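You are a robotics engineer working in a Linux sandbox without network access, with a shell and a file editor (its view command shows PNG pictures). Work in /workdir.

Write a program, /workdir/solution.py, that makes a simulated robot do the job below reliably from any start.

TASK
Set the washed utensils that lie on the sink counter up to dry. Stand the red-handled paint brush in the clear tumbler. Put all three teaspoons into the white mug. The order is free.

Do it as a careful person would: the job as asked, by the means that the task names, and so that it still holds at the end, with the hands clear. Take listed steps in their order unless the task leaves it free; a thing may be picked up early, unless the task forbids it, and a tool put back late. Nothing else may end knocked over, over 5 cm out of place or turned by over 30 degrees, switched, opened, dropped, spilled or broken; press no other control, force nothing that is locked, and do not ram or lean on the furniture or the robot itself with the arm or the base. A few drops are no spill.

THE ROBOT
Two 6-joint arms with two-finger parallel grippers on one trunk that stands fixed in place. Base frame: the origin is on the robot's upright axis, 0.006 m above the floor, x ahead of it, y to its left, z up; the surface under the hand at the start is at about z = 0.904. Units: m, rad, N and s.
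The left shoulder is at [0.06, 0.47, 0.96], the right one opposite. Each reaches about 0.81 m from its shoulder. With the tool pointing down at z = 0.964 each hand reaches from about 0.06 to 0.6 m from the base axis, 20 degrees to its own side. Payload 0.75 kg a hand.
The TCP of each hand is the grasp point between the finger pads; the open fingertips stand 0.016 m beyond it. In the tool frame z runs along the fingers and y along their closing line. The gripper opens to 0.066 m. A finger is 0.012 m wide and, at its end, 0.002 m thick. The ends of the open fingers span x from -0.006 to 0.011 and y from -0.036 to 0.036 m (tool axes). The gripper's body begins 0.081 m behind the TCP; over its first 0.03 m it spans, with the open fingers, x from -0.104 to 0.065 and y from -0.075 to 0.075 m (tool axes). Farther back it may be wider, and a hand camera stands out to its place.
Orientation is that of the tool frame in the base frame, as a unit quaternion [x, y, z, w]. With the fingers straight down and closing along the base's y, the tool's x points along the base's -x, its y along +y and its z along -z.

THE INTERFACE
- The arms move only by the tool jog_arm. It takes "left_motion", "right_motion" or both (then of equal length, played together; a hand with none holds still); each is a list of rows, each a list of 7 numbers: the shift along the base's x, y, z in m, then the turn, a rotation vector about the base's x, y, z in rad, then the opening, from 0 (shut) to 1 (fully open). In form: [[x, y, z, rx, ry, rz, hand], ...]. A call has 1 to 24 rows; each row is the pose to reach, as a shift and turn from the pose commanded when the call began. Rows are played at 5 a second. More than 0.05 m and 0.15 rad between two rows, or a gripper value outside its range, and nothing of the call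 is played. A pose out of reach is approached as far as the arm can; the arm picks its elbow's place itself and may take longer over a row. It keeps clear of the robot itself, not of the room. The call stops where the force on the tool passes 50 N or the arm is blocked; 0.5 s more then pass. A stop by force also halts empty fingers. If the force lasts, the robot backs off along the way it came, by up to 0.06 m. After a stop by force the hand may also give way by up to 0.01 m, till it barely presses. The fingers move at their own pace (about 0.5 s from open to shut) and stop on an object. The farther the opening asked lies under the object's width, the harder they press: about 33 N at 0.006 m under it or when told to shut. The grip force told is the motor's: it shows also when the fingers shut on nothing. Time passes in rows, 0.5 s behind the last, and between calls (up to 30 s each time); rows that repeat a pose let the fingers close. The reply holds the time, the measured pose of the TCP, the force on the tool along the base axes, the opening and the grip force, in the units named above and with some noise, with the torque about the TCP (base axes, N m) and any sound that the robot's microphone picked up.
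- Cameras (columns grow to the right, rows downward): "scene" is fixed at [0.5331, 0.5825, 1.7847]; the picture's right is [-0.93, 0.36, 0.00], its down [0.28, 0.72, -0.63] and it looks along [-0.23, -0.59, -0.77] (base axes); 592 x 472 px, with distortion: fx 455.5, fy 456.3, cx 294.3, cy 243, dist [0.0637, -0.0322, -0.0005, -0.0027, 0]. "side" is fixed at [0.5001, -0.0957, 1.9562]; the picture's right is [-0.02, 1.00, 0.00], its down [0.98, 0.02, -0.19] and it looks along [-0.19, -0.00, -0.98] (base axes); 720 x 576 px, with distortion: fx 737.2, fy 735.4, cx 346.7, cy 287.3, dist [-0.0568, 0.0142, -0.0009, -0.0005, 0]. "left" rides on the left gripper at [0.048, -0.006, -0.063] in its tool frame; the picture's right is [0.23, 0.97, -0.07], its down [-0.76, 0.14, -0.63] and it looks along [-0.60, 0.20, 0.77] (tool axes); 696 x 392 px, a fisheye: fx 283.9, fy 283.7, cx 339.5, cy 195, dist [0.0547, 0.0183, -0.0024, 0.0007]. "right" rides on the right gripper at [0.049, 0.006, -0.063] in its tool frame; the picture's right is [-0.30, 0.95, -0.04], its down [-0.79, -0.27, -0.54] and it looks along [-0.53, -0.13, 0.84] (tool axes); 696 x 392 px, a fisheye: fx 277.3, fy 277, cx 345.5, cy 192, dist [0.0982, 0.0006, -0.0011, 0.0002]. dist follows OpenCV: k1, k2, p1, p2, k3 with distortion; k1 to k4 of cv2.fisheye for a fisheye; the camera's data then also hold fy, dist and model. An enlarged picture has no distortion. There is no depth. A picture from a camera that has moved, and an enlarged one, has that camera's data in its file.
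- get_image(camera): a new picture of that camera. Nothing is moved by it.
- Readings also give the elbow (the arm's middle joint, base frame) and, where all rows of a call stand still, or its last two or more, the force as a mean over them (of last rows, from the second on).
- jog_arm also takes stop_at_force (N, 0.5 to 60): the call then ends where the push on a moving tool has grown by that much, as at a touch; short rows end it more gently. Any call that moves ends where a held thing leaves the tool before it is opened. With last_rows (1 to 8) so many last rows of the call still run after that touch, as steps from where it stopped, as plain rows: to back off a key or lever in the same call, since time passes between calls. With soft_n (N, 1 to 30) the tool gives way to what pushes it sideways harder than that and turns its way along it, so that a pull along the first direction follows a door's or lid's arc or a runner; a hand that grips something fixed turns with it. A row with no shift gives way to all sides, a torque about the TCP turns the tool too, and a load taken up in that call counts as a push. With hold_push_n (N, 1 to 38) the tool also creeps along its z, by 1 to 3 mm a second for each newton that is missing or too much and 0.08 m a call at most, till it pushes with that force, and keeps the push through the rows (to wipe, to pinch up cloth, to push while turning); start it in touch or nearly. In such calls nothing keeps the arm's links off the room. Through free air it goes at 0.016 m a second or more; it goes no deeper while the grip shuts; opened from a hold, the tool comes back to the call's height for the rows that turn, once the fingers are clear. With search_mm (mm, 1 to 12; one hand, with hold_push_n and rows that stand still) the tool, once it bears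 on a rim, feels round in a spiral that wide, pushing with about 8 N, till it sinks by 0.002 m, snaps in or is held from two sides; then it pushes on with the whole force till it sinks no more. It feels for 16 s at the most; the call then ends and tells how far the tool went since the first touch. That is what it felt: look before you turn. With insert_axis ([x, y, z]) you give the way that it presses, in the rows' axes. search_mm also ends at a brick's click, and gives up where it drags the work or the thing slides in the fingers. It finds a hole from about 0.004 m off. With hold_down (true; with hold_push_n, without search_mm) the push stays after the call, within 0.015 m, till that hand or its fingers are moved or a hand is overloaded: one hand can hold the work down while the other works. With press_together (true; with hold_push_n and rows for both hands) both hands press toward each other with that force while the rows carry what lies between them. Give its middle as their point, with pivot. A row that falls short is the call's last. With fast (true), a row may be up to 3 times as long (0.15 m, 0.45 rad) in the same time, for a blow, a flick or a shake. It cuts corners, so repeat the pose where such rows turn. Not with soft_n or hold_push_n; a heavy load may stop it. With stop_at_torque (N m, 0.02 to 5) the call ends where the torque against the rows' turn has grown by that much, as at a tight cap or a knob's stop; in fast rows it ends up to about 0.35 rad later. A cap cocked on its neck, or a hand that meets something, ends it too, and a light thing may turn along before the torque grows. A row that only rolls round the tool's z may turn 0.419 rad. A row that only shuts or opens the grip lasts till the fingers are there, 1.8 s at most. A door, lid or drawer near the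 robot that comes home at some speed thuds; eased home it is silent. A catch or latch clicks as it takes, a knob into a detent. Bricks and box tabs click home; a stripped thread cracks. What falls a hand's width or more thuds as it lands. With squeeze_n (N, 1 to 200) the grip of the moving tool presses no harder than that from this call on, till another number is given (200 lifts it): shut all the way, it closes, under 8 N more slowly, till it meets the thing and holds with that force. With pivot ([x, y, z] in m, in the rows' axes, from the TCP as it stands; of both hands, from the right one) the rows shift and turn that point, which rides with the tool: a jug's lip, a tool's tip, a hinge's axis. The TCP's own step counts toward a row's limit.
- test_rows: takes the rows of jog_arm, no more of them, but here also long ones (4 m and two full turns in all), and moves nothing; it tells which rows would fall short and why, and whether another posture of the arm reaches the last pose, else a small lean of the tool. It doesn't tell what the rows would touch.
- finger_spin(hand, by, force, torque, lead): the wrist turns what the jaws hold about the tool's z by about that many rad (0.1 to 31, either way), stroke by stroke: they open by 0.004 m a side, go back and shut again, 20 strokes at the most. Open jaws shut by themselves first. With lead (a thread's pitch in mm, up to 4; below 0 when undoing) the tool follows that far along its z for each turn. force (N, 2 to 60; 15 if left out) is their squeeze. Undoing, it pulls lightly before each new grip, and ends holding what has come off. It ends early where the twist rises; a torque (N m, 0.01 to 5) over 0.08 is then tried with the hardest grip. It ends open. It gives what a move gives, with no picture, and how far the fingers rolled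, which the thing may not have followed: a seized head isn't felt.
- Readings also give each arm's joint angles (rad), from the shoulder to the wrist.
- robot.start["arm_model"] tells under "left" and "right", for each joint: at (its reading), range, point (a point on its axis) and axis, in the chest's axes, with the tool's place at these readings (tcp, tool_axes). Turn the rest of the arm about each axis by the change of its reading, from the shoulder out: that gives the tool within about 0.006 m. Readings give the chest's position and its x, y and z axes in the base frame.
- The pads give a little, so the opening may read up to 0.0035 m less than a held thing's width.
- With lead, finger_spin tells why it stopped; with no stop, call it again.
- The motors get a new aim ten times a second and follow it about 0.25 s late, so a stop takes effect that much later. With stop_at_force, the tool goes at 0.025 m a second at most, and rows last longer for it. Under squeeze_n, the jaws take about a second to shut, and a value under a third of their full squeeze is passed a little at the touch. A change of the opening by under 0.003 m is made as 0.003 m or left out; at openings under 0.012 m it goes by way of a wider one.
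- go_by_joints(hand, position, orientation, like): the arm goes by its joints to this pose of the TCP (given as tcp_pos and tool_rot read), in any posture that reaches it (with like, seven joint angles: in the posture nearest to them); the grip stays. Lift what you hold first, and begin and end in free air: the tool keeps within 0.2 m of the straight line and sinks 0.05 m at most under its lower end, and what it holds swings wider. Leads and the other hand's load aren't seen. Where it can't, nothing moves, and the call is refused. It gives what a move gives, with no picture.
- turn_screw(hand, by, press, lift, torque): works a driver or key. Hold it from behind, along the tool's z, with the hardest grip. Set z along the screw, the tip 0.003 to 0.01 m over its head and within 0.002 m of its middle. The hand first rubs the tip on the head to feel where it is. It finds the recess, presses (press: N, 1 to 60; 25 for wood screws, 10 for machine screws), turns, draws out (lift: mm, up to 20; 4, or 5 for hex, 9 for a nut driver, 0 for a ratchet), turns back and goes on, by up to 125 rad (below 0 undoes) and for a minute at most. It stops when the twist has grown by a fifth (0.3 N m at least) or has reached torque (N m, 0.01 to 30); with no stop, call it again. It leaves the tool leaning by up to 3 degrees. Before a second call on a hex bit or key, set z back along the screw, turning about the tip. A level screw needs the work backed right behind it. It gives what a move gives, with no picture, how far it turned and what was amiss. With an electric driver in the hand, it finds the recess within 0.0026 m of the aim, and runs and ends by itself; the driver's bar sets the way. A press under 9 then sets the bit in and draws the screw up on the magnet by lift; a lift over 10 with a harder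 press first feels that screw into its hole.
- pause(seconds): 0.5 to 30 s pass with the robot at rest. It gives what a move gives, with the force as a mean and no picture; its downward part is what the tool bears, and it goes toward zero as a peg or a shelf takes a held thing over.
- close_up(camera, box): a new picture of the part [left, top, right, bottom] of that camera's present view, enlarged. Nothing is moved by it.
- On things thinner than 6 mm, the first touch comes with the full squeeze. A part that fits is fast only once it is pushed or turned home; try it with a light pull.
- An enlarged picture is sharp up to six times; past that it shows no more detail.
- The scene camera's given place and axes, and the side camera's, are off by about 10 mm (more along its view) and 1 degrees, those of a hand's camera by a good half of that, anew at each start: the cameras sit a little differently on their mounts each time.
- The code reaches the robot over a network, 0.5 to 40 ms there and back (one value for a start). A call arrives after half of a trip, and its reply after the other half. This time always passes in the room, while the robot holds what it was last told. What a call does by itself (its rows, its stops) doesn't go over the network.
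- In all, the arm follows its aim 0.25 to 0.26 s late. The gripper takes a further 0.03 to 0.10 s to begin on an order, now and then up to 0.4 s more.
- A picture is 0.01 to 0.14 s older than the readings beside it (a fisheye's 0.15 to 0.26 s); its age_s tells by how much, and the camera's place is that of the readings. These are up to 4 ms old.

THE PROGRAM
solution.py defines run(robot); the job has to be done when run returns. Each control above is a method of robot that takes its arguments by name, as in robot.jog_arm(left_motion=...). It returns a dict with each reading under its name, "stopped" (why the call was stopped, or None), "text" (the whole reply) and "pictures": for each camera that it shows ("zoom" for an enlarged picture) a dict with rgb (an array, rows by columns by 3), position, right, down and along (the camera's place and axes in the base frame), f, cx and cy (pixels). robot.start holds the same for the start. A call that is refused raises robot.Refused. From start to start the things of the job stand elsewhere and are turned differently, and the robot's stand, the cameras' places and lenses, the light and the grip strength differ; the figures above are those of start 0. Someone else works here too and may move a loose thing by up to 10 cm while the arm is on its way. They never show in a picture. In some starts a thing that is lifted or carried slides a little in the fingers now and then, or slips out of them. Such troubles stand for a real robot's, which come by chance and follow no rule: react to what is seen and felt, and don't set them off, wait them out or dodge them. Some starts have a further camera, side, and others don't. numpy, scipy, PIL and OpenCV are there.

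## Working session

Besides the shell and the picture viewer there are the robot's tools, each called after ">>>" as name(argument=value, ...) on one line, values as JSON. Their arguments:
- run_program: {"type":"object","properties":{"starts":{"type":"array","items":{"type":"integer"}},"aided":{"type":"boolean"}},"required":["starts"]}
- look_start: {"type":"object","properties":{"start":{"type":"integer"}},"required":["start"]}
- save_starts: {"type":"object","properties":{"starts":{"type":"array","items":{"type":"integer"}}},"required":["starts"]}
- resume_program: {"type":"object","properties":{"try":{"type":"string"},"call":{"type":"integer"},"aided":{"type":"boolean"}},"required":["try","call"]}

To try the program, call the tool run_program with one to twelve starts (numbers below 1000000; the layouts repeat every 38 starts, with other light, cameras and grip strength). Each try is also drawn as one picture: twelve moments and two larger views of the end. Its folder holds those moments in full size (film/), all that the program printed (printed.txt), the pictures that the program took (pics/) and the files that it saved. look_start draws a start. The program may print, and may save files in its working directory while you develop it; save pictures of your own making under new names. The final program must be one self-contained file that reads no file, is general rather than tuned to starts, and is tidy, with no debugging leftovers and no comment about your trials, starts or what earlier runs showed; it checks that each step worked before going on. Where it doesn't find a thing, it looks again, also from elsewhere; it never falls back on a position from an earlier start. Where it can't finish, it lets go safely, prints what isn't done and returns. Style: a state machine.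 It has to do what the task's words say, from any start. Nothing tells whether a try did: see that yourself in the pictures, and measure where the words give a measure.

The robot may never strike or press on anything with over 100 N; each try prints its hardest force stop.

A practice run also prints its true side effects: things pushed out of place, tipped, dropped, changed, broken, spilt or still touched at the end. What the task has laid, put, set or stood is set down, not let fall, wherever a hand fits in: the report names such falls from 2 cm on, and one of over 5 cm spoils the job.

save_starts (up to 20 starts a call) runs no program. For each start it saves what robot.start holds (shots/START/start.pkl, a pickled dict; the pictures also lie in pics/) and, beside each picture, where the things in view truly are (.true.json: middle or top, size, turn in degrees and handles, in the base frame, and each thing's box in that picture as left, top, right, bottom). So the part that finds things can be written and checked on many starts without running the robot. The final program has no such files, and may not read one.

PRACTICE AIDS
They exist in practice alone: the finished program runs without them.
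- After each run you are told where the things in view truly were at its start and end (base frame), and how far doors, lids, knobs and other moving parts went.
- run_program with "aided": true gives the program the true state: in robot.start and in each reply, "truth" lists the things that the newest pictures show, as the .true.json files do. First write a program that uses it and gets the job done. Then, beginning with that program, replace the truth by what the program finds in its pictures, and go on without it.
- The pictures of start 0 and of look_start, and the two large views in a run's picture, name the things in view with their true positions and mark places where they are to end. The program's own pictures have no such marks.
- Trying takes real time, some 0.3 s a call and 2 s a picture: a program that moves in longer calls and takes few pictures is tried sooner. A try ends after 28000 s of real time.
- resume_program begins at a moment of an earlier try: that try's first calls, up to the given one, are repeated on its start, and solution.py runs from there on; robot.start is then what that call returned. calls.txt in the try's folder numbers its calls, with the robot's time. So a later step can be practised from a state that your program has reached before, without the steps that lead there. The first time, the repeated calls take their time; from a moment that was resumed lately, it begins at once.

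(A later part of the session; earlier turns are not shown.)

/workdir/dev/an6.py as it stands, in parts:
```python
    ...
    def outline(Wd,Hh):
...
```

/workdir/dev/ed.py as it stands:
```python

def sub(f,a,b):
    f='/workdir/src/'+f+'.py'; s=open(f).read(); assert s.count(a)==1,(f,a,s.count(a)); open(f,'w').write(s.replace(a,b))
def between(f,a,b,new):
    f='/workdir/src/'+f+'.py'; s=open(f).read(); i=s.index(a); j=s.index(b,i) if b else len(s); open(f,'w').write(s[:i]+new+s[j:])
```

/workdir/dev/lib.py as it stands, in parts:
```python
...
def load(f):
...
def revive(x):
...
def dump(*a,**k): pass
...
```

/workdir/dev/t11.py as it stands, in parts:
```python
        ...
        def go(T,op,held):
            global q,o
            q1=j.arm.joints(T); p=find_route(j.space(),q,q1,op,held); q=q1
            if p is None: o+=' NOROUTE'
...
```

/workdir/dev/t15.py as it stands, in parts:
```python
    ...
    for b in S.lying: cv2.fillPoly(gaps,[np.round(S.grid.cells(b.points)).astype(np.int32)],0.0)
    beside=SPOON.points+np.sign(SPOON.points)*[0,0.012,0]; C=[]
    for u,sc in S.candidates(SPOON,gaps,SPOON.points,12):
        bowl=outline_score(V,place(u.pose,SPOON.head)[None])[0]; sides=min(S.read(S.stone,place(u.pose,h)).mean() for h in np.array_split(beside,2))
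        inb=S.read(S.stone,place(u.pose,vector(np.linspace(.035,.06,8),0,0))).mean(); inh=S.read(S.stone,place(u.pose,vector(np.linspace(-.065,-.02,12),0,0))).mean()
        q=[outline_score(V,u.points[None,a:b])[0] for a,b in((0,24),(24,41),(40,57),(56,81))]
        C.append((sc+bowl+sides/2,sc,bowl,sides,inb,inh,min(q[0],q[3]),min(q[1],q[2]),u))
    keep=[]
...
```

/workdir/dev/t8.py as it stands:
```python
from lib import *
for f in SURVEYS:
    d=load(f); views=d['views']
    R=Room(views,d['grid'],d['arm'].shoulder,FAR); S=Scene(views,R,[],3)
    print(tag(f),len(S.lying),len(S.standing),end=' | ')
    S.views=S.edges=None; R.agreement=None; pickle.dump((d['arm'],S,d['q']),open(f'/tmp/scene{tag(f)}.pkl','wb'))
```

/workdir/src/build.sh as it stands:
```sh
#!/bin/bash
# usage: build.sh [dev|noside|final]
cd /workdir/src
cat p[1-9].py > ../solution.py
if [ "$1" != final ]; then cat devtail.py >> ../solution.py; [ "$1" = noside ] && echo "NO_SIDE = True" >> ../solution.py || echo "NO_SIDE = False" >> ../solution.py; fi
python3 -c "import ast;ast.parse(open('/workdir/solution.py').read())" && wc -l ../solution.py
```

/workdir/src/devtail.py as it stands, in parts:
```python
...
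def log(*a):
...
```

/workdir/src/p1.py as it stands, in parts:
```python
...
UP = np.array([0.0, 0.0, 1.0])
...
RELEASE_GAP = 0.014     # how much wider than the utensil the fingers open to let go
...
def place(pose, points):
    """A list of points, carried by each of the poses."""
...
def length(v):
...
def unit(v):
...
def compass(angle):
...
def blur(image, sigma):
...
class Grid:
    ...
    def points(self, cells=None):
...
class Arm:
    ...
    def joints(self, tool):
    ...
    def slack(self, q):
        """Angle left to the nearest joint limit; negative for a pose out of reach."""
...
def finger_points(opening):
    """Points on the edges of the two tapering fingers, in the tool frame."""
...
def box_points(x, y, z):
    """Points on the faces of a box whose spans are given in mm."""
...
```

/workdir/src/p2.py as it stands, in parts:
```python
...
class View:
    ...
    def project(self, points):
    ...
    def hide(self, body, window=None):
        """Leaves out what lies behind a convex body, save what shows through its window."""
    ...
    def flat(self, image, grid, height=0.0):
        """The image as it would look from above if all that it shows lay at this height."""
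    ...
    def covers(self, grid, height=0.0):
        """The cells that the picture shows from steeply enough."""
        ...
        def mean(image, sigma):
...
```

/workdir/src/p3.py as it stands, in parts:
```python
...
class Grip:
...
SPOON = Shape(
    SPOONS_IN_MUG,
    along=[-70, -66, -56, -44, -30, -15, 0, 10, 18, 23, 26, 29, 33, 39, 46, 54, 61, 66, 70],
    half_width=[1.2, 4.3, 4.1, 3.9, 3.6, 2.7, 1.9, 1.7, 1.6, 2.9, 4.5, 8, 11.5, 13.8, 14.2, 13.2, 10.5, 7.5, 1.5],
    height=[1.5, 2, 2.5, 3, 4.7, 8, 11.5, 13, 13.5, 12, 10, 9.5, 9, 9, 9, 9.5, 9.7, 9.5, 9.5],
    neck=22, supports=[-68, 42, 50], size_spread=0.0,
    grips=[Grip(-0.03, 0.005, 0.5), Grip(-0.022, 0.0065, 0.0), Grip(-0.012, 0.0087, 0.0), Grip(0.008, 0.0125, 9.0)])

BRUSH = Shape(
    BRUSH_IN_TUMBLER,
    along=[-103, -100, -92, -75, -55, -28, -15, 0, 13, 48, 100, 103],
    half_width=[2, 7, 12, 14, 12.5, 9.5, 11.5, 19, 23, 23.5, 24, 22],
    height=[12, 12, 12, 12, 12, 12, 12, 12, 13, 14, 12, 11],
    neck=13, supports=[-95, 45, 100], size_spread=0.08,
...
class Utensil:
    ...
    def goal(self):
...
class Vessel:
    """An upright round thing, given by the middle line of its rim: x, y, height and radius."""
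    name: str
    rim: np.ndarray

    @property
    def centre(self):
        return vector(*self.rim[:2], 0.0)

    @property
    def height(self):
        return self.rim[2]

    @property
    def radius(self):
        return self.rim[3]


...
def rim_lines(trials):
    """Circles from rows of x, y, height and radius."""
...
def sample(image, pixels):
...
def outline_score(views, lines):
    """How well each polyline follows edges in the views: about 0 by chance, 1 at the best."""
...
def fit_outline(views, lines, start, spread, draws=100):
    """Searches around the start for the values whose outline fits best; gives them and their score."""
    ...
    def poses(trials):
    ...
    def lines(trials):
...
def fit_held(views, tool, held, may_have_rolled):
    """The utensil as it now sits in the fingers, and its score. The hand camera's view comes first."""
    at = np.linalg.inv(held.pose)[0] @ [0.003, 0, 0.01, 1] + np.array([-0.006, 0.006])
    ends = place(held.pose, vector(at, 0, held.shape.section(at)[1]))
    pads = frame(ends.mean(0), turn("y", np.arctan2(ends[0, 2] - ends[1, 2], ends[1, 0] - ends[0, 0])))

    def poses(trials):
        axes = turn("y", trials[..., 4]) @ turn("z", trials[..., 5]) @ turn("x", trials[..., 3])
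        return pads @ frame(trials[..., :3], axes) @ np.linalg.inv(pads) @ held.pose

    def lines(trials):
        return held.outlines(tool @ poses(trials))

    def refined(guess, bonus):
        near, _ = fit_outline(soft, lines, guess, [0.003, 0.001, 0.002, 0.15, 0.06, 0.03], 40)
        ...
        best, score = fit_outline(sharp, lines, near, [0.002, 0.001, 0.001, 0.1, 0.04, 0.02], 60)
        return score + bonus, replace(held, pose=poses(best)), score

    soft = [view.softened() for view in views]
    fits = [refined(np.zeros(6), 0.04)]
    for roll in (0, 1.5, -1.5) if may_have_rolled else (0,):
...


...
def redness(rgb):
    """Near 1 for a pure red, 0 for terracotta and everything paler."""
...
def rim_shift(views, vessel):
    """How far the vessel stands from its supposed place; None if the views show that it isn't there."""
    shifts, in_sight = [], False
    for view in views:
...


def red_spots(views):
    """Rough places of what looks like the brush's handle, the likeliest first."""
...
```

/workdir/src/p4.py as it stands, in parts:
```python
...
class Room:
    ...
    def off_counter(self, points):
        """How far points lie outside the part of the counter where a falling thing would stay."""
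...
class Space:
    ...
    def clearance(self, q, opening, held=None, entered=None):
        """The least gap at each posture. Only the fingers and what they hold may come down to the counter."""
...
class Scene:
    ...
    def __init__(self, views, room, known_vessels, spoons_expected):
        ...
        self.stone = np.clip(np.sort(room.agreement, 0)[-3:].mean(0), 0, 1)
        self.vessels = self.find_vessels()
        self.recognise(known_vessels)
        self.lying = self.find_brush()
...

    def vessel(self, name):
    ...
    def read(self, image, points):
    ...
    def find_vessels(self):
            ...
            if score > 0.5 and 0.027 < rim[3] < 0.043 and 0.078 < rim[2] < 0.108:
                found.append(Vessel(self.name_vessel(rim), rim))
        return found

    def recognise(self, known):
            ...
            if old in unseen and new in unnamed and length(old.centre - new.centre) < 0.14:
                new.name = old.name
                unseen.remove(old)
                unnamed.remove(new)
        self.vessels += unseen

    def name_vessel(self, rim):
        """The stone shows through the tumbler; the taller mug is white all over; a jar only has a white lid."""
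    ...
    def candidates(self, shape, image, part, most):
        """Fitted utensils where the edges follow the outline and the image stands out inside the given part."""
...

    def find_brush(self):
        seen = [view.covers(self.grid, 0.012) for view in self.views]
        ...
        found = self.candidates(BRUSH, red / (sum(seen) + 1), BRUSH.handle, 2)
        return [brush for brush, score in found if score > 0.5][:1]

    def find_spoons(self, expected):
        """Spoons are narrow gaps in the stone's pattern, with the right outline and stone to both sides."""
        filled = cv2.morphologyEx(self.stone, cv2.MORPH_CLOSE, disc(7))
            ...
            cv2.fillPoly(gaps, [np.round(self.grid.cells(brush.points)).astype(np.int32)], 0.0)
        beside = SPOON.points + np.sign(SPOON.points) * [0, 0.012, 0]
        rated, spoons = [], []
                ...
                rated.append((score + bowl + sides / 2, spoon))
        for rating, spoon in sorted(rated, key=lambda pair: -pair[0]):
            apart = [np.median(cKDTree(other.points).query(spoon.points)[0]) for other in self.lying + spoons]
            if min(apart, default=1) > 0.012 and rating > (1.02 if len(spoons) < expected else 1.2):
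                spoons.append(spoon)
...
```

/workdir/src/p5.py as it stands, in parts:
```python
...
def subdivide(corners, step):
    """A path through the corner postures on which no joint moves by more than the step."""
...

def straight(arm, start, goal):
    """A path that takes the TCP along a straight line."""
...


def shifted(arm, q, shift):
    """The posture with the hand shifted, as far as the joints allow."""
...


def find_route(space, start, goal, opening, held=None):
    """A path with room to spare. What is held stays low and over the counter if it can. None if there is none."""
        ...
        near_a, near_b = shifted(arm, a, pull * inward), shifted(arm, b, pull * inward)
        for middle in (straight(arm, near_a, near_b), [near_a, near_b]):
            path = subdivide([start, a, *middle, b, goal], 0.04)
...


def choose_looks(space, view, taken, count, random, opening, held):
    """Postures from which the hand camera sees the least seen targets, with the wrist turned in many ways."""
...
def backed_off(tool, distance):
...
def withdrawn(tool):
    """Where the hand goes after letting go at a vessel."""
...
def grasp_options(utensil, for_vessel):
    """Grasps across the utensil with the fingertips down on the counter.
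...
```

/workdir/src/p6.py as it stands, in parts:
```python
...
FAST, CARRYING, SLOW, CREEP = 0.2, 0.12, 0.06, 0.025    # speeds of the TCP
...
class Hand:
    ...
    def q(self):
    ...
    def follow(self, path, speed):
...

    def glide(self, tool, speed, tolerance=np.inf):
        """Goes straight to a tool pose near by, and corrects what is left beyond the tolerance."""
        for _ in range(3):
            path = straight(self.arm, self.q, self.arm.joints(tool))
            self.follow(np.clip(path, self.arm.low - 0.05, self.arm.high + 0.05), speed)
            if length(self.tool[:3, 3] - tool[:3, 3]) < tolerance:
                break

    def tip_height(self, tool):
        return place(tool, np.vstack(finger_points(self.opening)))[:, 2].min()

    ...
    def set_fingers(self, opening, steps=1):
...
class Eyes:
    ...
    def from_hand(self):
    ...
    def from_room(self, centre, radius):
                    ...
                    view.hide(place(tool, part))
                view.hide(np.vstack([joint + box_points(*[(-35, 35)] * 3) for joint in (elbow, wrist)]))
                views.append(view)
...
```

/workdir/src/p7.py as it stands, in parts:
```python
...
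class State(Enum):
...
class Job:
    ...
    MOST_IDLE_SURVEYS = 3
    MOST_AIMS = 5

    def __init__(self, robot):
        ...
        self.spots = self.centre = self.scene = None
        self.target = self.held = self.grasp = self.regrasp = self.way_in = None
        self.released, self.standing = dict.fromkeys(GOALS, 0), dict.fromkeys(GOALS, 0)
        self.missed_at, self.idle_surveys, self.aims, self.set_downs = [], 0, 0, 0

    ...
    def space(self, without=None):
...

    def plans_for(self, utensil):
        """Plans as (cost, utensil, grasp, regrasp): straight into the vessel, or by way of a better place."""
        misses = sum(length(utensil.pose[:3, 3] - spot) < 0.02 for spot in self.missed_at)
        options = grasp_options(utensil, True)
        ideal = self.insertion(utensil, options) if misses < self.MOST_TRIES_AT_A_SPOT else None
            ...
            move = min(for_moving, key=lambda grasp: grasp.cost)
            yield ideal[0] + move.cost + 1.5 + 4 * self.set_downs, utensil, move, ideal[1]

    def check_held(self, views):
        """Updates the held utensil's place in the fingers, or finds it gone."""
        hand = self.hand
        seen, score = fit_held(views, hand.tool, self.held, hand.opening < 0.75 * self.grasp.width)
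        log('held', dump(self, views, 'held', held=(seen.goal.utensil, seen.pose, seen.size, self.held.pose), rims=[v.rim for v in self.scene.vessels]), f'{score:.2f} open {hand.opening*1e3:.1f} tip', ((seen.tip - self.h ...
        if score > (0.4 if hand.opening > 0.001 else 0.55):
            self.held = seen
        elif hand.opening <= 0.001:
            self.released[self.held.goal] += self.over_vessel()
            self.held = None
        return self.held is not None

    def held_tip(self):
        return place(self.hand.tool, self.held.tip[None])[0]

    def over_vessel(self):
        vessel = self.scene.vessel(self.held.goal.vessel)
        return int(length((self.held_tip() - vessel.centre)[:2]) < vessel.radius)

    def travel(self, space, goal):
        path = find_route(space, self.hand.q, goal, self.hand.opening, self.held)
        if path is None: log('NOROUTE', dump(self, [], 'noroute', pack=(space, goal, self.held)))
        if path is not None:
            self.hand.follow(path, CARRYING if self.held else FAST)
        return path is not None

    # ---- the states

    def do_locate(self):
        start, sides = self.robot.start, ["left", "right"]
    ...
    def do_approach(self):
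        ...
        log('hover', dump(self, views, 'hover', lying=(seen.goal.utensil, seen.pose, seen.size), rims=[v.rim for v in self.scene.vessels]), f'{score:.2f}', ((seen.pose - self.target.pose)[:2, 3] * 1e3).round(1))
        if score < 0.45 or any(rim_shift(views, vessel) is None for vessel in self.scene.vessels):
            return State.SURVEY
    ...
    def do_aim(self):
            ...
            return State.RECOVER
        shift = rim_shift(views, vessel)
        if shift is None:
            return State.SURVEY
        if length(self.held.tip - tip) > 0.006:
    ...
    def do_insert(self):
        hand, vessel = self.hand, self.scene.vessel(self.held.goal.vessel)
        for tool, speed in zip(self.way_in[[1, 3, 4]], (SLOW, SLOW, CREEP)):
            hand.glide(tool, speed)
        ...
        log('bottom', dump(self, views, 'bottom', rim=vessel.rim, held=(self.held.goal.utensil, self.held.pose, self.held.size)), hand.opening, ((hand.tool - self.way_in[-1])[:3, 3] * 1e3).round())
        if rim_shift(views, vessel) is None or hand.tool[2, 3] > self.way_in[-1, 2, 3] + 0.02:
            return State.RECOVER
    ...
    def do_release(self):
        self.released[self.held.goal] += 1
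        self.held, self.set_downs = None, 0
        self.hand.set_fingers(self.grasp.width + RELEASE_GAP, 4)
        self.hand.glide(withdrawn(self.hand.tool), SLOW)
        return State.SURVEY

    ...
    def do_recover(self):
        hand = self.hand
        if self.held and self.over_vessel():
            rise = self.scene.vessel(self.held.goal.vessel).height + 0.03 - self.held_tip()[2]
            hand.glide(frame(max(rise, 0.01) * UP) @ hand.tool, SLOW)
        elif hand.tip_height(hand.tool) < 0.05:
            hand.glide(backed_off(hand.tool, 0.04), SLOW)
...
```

```bash
cd /workdir/dev; python3 - <<'E'
s=open('t15.py').read()
s=s.replace("beside=SPOON.points+np.sign(SPOON.points)*[0,0.012,0]; C=[]","""beside=SPOON.points+np.sign(SPOON.points)*[0,0.012,0]; C=[]
    seen=[v.covers(S.grid)[...,None] for v in V]; col=blur(sum(np.log(v.flat(v.rgb,S.grid)+20.0).astype(np.float32)*s for v,s in zip(V,seen))/(sum(seen)+1e-3),1.5)
    col=col-np.median(col[R.bare],0); pale=np.ascontiguousarray(col.mean(2))""")
s=s.replace("min(q[0],q[3]),min(q[1],q[2]),u))","max(outline_score(V,place(u.pose,h)[None])[0] for h in np.array_split(beside,2)),max(np.abs(S.read(pale,place(u.pose,h))).mean() for h in np.array_split(beside,2)),u))")
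open('t15.py','w').write(s)
E
export OMP_NUM_THREADS=1; python3 t15.py 0 & python3 t15.py 1; wait; cat > t16.py <<'E'
import pickle,numpy as np
np.set_printoptions(precision=2,suppress=True,linewidth=200)
C=sorted(pickle.load(open('/tmp/c0.pkl','rb'))+pickle.load(open('/tmp/c1.pkl','rb')),key=lambda c:-c[1]); A=np.array([c[1:] for c in C])
true=(A[:,0]>1.15)&((A[:,-1]<0.1)|(A[:,-1]>0.5)); T=A[true]; print(len(T),T.min(0),np.percentile(T,95,0),T.max(0),sep='\n')
for c,t in zip(C,true):
    if not t and c[1]>1.0 and c[3]>0.22 and c[4]>0.45 and c[2]>0.35: print(c[0],np.array(c[1:]))
E
python3 t16.py
```

```text
108
[ 1.17  0.44  0.3   0.64  0.13  0.28  0.    0.06  0.3  -0.39]
[1.47 0.59 0.46 0.9  0.56 0.87 0.22 0.24 0.69 0.68]
[1.48 0.63 0.5  0.91 0.62 0.91 0.26 0.3  0.69 0.74]
009_start26/016 [1.21 0.6  0.32 0.58 0.32 0.72 0.34 0.24 0.83 0.2 ]
013_start2/009 [1.2  0.51 0.36 0.65 0.15 0.85 0.24 0.58 0.58 0.17]
013_start26/027 [1.17 0.43 0.48 0.52 0.6  0.23 0.32 0.32 0.82 0.2 ]
013_start1/033 [1.12 0.49 0.3  0.66 0.7  0.83 0.14 0.35 0.43 0.16]
013_start2/009 [1.09 0.45 0.37 0.55 0.25 0.77 0.26 0.56 0.52 0.18]
009_start26/058 [1.08 0.51 0.32 0.51 0.44 0.74 0.34 0.28 0.84 0.19]
013_start2/017 [1.08 0.43 0.39 0.54 0.22 0.65 0.32 0.55 0.59 0.17]
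013_start2/009 [1.08 0.48 0.34 0.51 0.66 0.9  0.28 0.62 0.49 0.16]
013_start2/001 [1.07 0.38 0.32 0.73 0.63 0.82 0.23 0.57 0.52 0.17]
009_start26/034 [ 1.07  0.49  0.32  0.52  0.87  0.89  0.22  0.88  0.74 -0.24]
013_start2/022 [1.06 0.38 0.35 0.66 0.57 0.83 0.18 0.41 0.45 0.16]
013_start1/031 [1.06 0.43 0.29 0.67 0.4  0.27 0.16 0.52 0.42 0.24]
013_start1/022 [1.05 0.41 0.3  0.68 0.51 0.6  0.4  0.44 0.52 0.2 ]
013_start2/022 [1.03 0.45 0.33 0.51 0.4  0.6  0.17 0.48 0.55 0.17]
013_start1/029 [ 1.02  0.45  0.25  0.65  0.92  0.88  0.23  0.77  0.81 -0.08]
013_start1/029 [1.02 0.43 0.22 0.72 0.67 0.88 0.19 0.56 0.43 0.23]
013_start1/022 [1.01 0.37 0.31 0.67 0.76 0.71 0.3  0.39 0.72 0.21]
008_start19/001 [1.01 0.41 0.23 0.74 0.62 0.87 0.15 0.51 0.74 0.15]
013_start1/031 [1.01 0.39 0.35 0.54 0.28 0.53 0.28 0.47 0.7  0.22]
```

```bash
cd /workdir/dev && python3 - <<'E'
from ed import *
between('p4','        beside = SPOON.points + np.sign','        for rating, spoon in sorted','''        rated = [(score + self.plausibility(spoon), spoon) for spoon, score in self.candidates(SPOON, gaps, SPOON.points, 12)
                 if score > 0.35]
        spoons = []
''')
sub('p4','(1.02 if len(spoons) < expected else 1.2)','(1.03 if len(spoons) < expected else 1.17)')
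sub('p4','''    def find_spoons(self, expected):
        """Spoons are narrow gaps in the stone's pattern, with the right outline and stone to both sides."""''','''    def plausibility(self, spoon):
        """A true spoon has a clear bowl and plain stone to both sides, unlike the steel edges of the sink."""
        beside = spoon.shape.points[1:] + np.sign(spoon.shape.points[1:]) * [0, 0.012, 0]
        sides = place(spoon.pose, beside).reshape(2, -1, 3)
        stone = min(self.read(self.stone, side).mean() for side in sides)
        shade = max(self.read(self.odd_shade, side).mean() for side in sides)
        bowl = outline_score(self.views, place(spoon.pose, spoon.shape.head)[None])[0]
        faults = [0.6 * (shade - 0.2), outline_score(self.views, sides).max() - 0.22, 0.62 - stone, 2 * (0.26 - bowl)]
        return bowl + stone / 2 - np.maximum(faults, 0).sum()

    def find_spoons(self, expected):
        """Spoons are narrow gaps in the stone's pattern that have the right outline."""''')
between('p4','    def find_brush','        return [brush','''    def mosaic(self, images, height):
        seen = [view.covers(self.grid, height) for view in self.views]
        total = sum(view.flat(image, self.grid, height) * s for view, image, s in zip(self.views, images, seen))
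        return total / np.maximum(sum(seen), 1)

    def find_brush(self):
        found = self.candidates(BRUSH, self.mosaic([redness(view.rgb) for view in self.views], 0.012), BRUSH.handle, 3)
''')
sub('p4','''        self.vessels = self.find_vessels()
''','''        shade = blur(self.mosaic([np.log(view.rgb + np.float32(20)).mean(2) for view in views], 0.0), 1.5)
        self.odd_shade = np.abs(shade - np.median(shade[room.bare]))
        self.vessels = self.find_vessels()
''')
sub('p4','''                found.append(Vessel(self.name_vessel(rim), rim))''','''                cameras = {view.camera for view in self.views if outline_score([view], rim_lines(rim)[None]) > 0.4}
                found.append(Vessel(self.name_vessel(rim), rim, cameras))''')
sub('p4','''        self.vessels += unseen
''','''        self.vessels += [old for old in unseen if not self.vessel(old.name)]
''')
sub('p4','''                new.name = old.name
''','''                new.name = old.name
                if length(old.centre - new.centre) < 0.01:
                    new.seen_by |= old.seen_by
''')
sub('p3','''    rim: np.ndarray

''','''    rim: np.ndarray
    seen_by: set        # the cameras from which the room doesn't hide it

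''')
between('p3','    shifts, in_sight = [], False','def red_spots','''    shifts, missed = [], False
    for view in views:
        in_sight = sample(view.clear, view.project(rim_lines(vessel.rim))[None]).mean()
        if view.camera in vessel.seen_by and in_sight > 0.35 and unit(view.pose[:3, 3] - vessel.rim[:3])[2] > 0.3:
            rim, score = fit_outline([view], rim_lines, vessel.rim, [0.004, 0.004, 0, 0.001], 50)
            log('   rim', vessel.name, view.camera, f'{score:.2f} {in_sight:.2f}', ((rim - vessel.rim)[:2] * 1e3).round())
            if score > 0.5:
                shifts.append((rim - vessel.rim)[:3] * (in_sight > 0.55))
            missed |= in_sight > 0.5
    if shifts:
        return np.median(shifts, 0)
    return None if missed else np.zeros(3)


''')
sub('p3','Grip(0.008, 0.0125, 9.0)','Grip(-0.005, 0.0103, 3.0)')
between('p6','    def glide','    def tip_height','''    def glide(self, tool, speed, tolerance=np.inf):
        """Goes straight toward a tool pose as far as the arm reaches, and corrects what is beyond the tolerance."""
        for _ in range(3):
            path = straight(self.arm, self.q, tool)
            within_reach = np.cumprod(self.arm.slack(path) > min(self.arm.slack(self.q), -0.06) - 0.02).astype(bool)
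            self.follow(path[within_reach], speed)
            if length(self.tool[:3, 3] - tool[:3, 3]) < tolerance:
                break

''')
between('p5','def straight','def shifted','''def straight(arm, start, tool):
    """A path from a posture to a tool pose that takes the TCP along a straight line."""
    tools = arm.tool(np.linspace(start, arm.joints(tool), 16))
    tools[:, :3, 3] = np.linspace(tools[0, :3, 3], tool[:3, 3], len(tools))
    return arm.joints(tools)


''')
sub('p5','straight(arm, near_a, near_b)','straight(arm, near_a, arm.tool(near_b))')
sub('p6','''                view.hide(np.vstack([joint + box_points(*[(-35, 35)] * 3) for joint in (elbow, wrist)]))''',
'''                for link in ((self.hand.arm.shoulder, elbow), (elbow, wrist)):
                    view.hide(np.vstack([joint + box_points(*[(-35, 35)] * 3) for joint in link]))''')
between('p7','    def check_held','    def held_tip','''    def check_held(self, views):
        """Updates the held utensil's place in the fingers, or finds it gone.

        Shut fingers may yet hold a thin handle by its faces: then it keeps its place in the picture as the hand moves.
        """
        hand = self.hand
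        seen, score = fit_held(views, hand.tool, self.held, hand.opening < 0.75 * self.grasp.width)
        log('held', dump(self, views, 'held', held=(seen.goal.utensil, seen.pose, seen.size, self.held.pose), rims=[v.rim for v in self.scene.vessels]), f'{score:.2f} open {hand.opening*1e3:.1f} tip', ((seen.tip - self.held.tip) * 1e3).round(), f'roll {np.degrees(np.arcsin(seen.pose[1, 2])):.0f}')
        if hand.opening < 0.0008:
            over_vessel = self.over_vessel()
            hand.glide(backed_off(hand.tool, 0.012), SLOW)
            again = outline_score([self.eyes.from_hand()], place(hand.tool, seen.points)[None])[0]
            log('again', again)
            if again < 0.42:
                self.released[self.held.goal] += over_vessel
                self.held = None
                hand.set_fingers(self.grasp.width + RELEASE_GAP)
                return False
        if score > 0.45:
            self.held = seen
        return True

    def vessel_shift(self, views, vessel):
        """None if the vessel seems to have gone; but not over and over, where the surveys keep finding it."""
        shift = rim_shift(views, vessel)
        self.alarms += shift is None
        return np.zeros(3) if shift is None and self.alarms > self.MOST_ALARMS else shift

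''')
sub('p3','''"""The utensil as it now sits in the fingers, and its score. The hand camera's view comes first."""''','''"""The utensil as it now sits in the fingers, and its score in the hand camera's view, which comes first."""''')
sub('p3','replace(held, pose=poses(best)), score\n\n    soft','replace(held, pose=poses(best)), outline_score(views[:1], lines(best)[None])[0]\n\n    soft')
sub('p7','    MOST_AIMS = 5\n','    MOST_AIMS = 7\n    MOST_ALARMS = 2\n')
sub('p7','self.aims, self.set_downs = [], 0, 0, 0','self.aims, self.alarms, self.set_downs = [], 0, 0, 0, 0')
sub('p7','''        if score < 0.45 or any(rim_shift(views, vessel) is None''','''        least = 0.55 if self.misses(self.target) < 2 else 0.42
        if score < least or any(self.vessel_shift(views, vessel) is None''')
sub('p7','''        misses = sum(length(utensil.pose[:3, 3] - spot) < 0.02 for spot in self.missed_at)
        options = grasp_options(utensil, True)''','''        misses, options = self.misses(utensil), grasp_options(utensil, True)''')
sub('p7','''    def plans_for''','''    def misses(self, utensil):
        """How often the hand has set out for this spot without getting the utensil."""
        return sum(length(utensil.pose[:3, 3] - spot) < 0.012 for spot in self.missed_at)

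    def plans_for''')
sub('p7','        shift = rim_shift(views, vessel)\n        if shift is None:\n            return State.SURVEY','        shift = self.vessel_shift(views, vessel)\n        if shift is None:\n            return State.SURVEY')
sub('p7','        if rim_shift(views, vessel) is None or hand','        if self.vessel_shift(views, vessel) is None or hand')
sub('p7','''        for tool, speed in zip(self.way_in''','''        self.way_out = list(self.way_in)
        for tool, speed in zip(self.way_in''')
sub('p7','''        self.held, self.set_downs = None, 0
        self.hand.set_fingers(self.grasp.width + RELEASE_GAP, 4)
        self.hand.glide(withdrawn(self.hand.tool), SLOW)
''','''        self.held, self.way_out, self.alarms, self.set_downs = None, [withdrawn(self.hand.tool)], 0, 0
        self.hand.set_fingers(self.grasp.width + RELEASE_GAP, 4)
        self.hand.glide(self.way_out[0], SLOW)
        self.way_out = []
''')
between('p7','        if self.held and self.over_vessel():','        elif hand.tip_height','''        if self.way_out:
            for tool in self.way_out[::-1]:
                if tool[2, 3] > hand.tool[2, 3]:
                    hand.glide(tool, SLOW)
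            self.way_out = []
''')
sub('p7','''self.regrasp = self.way_in = None
''','''self.regrasp = None
        self.way_in, self.way_out = [], []
''')
E
cat > t17.py <<'E'
from lib import *
def why(space,start,goal,opening,held):
    arm=space.arm; print('start',arm.tool(start)[:3,3],start,'goal',arm.tool(goal)[:3,3],goal,'slack',arm.slack(np.array([start,goal])),'ends',space.clearance(np.array([start,goal]),opening,held), find_route(space,start,goal,opening,held) is not None)
if __name__=='__main__':
  for f in sorted(glob.glob(f'/workdir/runs/{sys.argv[1]}*/*noroute.pkl')):
    d=load(f); space,goal,held=revive(d['pack']); print(f[14:],held and held.goal.utensil); why(space,d['q'],goal,d['opening'],held)
E
python3 t17.py 013; sed -i 's/            q1=j.arm.joints(T); p=find_route(j.space(),q,q1,op,held); q=q1/            q1=j.arm.joints(T); p=find_route(j.space(),q,q1,op,held)\n            if p is None: pickle.dump((j.space(),q,q1,op,held),open(f"\/tmp\/nr{s}.pkl","wb"))\n            q=q1/' t11.py; python3 t8.py >/dev/null; sed -i 's/1.5 + 4 \* self.set_downs/3 + 4 * self.set_downs/' ../src/p7.py; python3 t11.py 23;  sed -i 's/3 + 4 \* self.set_downs/1.5 + 4 * self.set_downs/' ../src/p7.py; python3 -c "
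from t17 import *
why(*pickle.load(open('/tmp/nr23.pkl','rb')))"
```

```text
013_start1/035_noroute.pkl None
start [ 0.543 -0.32   0.233] [ 0.427  0.371  0.983 -0.343  1.26   2.571] goal [ 0.29  -0.205  0.282] [ 0.857  0.298  0.772 -0.001  2.082  0.857] slack [ 0.283 -0.023] ends [0.071 0.245] False
23 | t(-6/-10/0) move | t(-12/30/0) in 2.5 | t(-6/-20/7) move | t(-23/20/0) in 2.1 | t(-22/-0/21) NOROUTE in 7.5 | p(28/-10/0) in 1.5 LEFT 0 42s
start [ 0.576 -0.119  0.05 ] [ 0.648  1.019  0.477 -0.169  1.319 -1.084] goal [ 0.506 -0.255  0.206] [ 0.803  0.796  0.69  -1.125  1.876  1.616] slack [0.147 0.183] ends [0.012 0.021] False
```

```bash
cd /workdir/dev && python3 - <<'E'
from ed import *
between('p5','def find_route','def choose_looks','''def plain_ways(arm, start, goal):
    """Corner postures of routes that go up, across and down."""
    inward, rises = -compass((start[0] + goal[0]) / 2), (0, 0.04, 0.08, 0.13, 0.2)
    for first, second, pull in product(rises, rises, (0, 0.07, 0.15)):
        a, b = shifted(arm, start, first * UP), shifted(arm, goal, second * UP)
        near_a, near_b = shifted(arm, a, pull * inward), shifted(arm, b, pull * inward)
        yield [start, a, *straight(arm, near_a, arm.tool(near_b)), b, goal]
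        yield [start, a, near_a, near_b, b, goal]


def winding_ways(arm, start, goal):
    """Corner postures of routes that wander off from both ends before they join."""
    for steps in np.random.default_rng(0).uniform([-1, -1, -0.2], 1, (600, 2, 2, 3)):
        out, back = ([shifted(arm, q, shift) for shift in np.cumsum(pair * [[0.05], [0.13]], 0)]
                     for q, pair in zip((start, goal), steps))
        yield [start, *out, *back[::-1], goal]


def find_route(space, start, goal, opening, held):
    """A path with room to spare. What is held stays low and over the counter if it can. None if there is none."""
    arm = space.arm
    load = held.points if held else finger_points(opening)[:, 0]
    floor = min(place(arm.tool(np.array([start, goal])), load)[..., 2].min() - 0.003, 0.04)
    ends = np.maximum(space.clearance(np.array([start, goal]), opening, held), -0.01)
    best, least_lack = None, 0.018
    for ways in (plain_ways, winding_ways):
        options = []
        for corners in ways(arm, start, goal):
            path = subdivide(corners, 0.04)
            tools = arm.tool(path)
            lowest = place(tools, load)[..., 2].min(1)
            if arm.slack(path).min() > min(arm.slack(start), arm.slack(goal), 0) - 0.02 and lowest.min() > floor:
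                run = np.r_[0, np.cumsum(length(np.diff(tools[:, :3, 3], axis=0)) + 0.002)]
                risk = lowest.mean() + 3 * space.room.off_counter(tools[:, :3, 3]).max() if held else 0.0
                options.append((run[-1] + 2 * risk, run, path))
        for _, run, path in sorted(options, key=lambda option: option[0]):
            wanted = np.minimum(0.03, np.minimum(ends[0] + 0.15 * run, ends[1] + 0.15 * (run[-1] - run)))
            if (wanted[::5] - space.clearance(path[::5], opening, held)).max() < least_lack:
                lack = (wanted - space.clearance(path, opening, held)).max()
                if lack < 0.004:
                    return path
                if lack < least_lack:
                    best, least_lack = path, lack - 0.002
        if least_lack < 0.008:
            break
    return best


''')
E
time python3 t17.py 013; time python3 -c "
from t17 import *
why(*pickle.load(open('/tmp/nr23.pkl','rb')))"; python3 t8.py; ../src/build.sh dev
```

```text
013_start1/035_noroute.pkl None
start [ 0.543 -0.32   0.233] [ 0.427  0.371  0.983 -0.343  1.26   2.571] goal [ 0.29  -0.205  0.282] [ 0.857  0.298  0.772 -0.001  2.082  0.857] slack [ 0.283 -0.023] ends [0.071 0.245] True
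start [ 0.576 -0.119  0.05 ] [ 0.648  1.019  0.477 -0.169  1.319 -1.084] goal [ 0.506 -0.255  0.206] [ 0.803  0.796  0.69  -1.125  1.876  1.616] slack [0.147 0.183] ends [0.012 0.021] True
1 4 0 | 3 4 0 | 7 4 0 | 8 4 0 | 12 4 0 | 16 4 0 | 19 4 0 | 21 4 0 | 22 4 0 | 23 4 0 | 26 4 0 | 36 4 0 | 1652 ../solution.py
real	0m0.503s
user	0m0.657s
sys	0m0.048s

real	0m1.743s
user	0m1.924s
sys	0m0.016s
```

```bash
cd /workdir && ls && ls src dev && wc -l src/*.py solution.py && cat src/build.sh && ls runs | tail -20
```

```text
dev
pics
runs
shots
solution.py
src
start0
tab.py
tab.txt
tab2.py
dev:
an1.py
an2.py
an3.py
an4.py
an5.py
an6.py
an7.py
an8.py
an9.py
base0.py
collect1.py
collect2.py
ed.py
lg.sh
lib.py
pics.py
reg0.py
rims.py
show.py
t.py
t1.py
t10.py
t11.py
t12.py
t13.py
t14.py
t15.py
t16.py
t17.py
t2.py
t3.py
t4.py
t5.py
t6.py
t7.py
t8.py
t9.py

src:
build.sh
devtail.py
p1.py
p2.py
p3.py
p4.py
p5.py
p6.py
p7.py
    57 src/devtail.py
   196 src/p1.py
   168 src/p2.py
   309 src/p3.py
   240 src/p4.py
   219 src/p5.py
   149 src/p6.py
   313 src/p7.py
  1652 solution.py
  3303 total
#!/bin/bash
# usage: build.sh [dev|noside|final]
cd /workdir/src
cat p[1-9].py > ../solution.py
if [ "$1" != final ]; then cat devtail.py >> ../solution.py; [ "$1" = noside ] && echo "NO_SIDE = True" >> ../solution.py || echo "NO_SIDE = False" >> ../solution.py; fi
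python3 -c "import ast;ast.parse(open('/workdir/solution.py').read())" && wc -l ../solution.py
008_start1
008_start12
008_start19
008_start21
008_start22
008_start23
008_start26
008_start36
008_start7
008_start8
009_start0
009_start21
009_start26
010_start26
011_start26
012_start26
013_start1
013_start2
013_start26
013_start3
```

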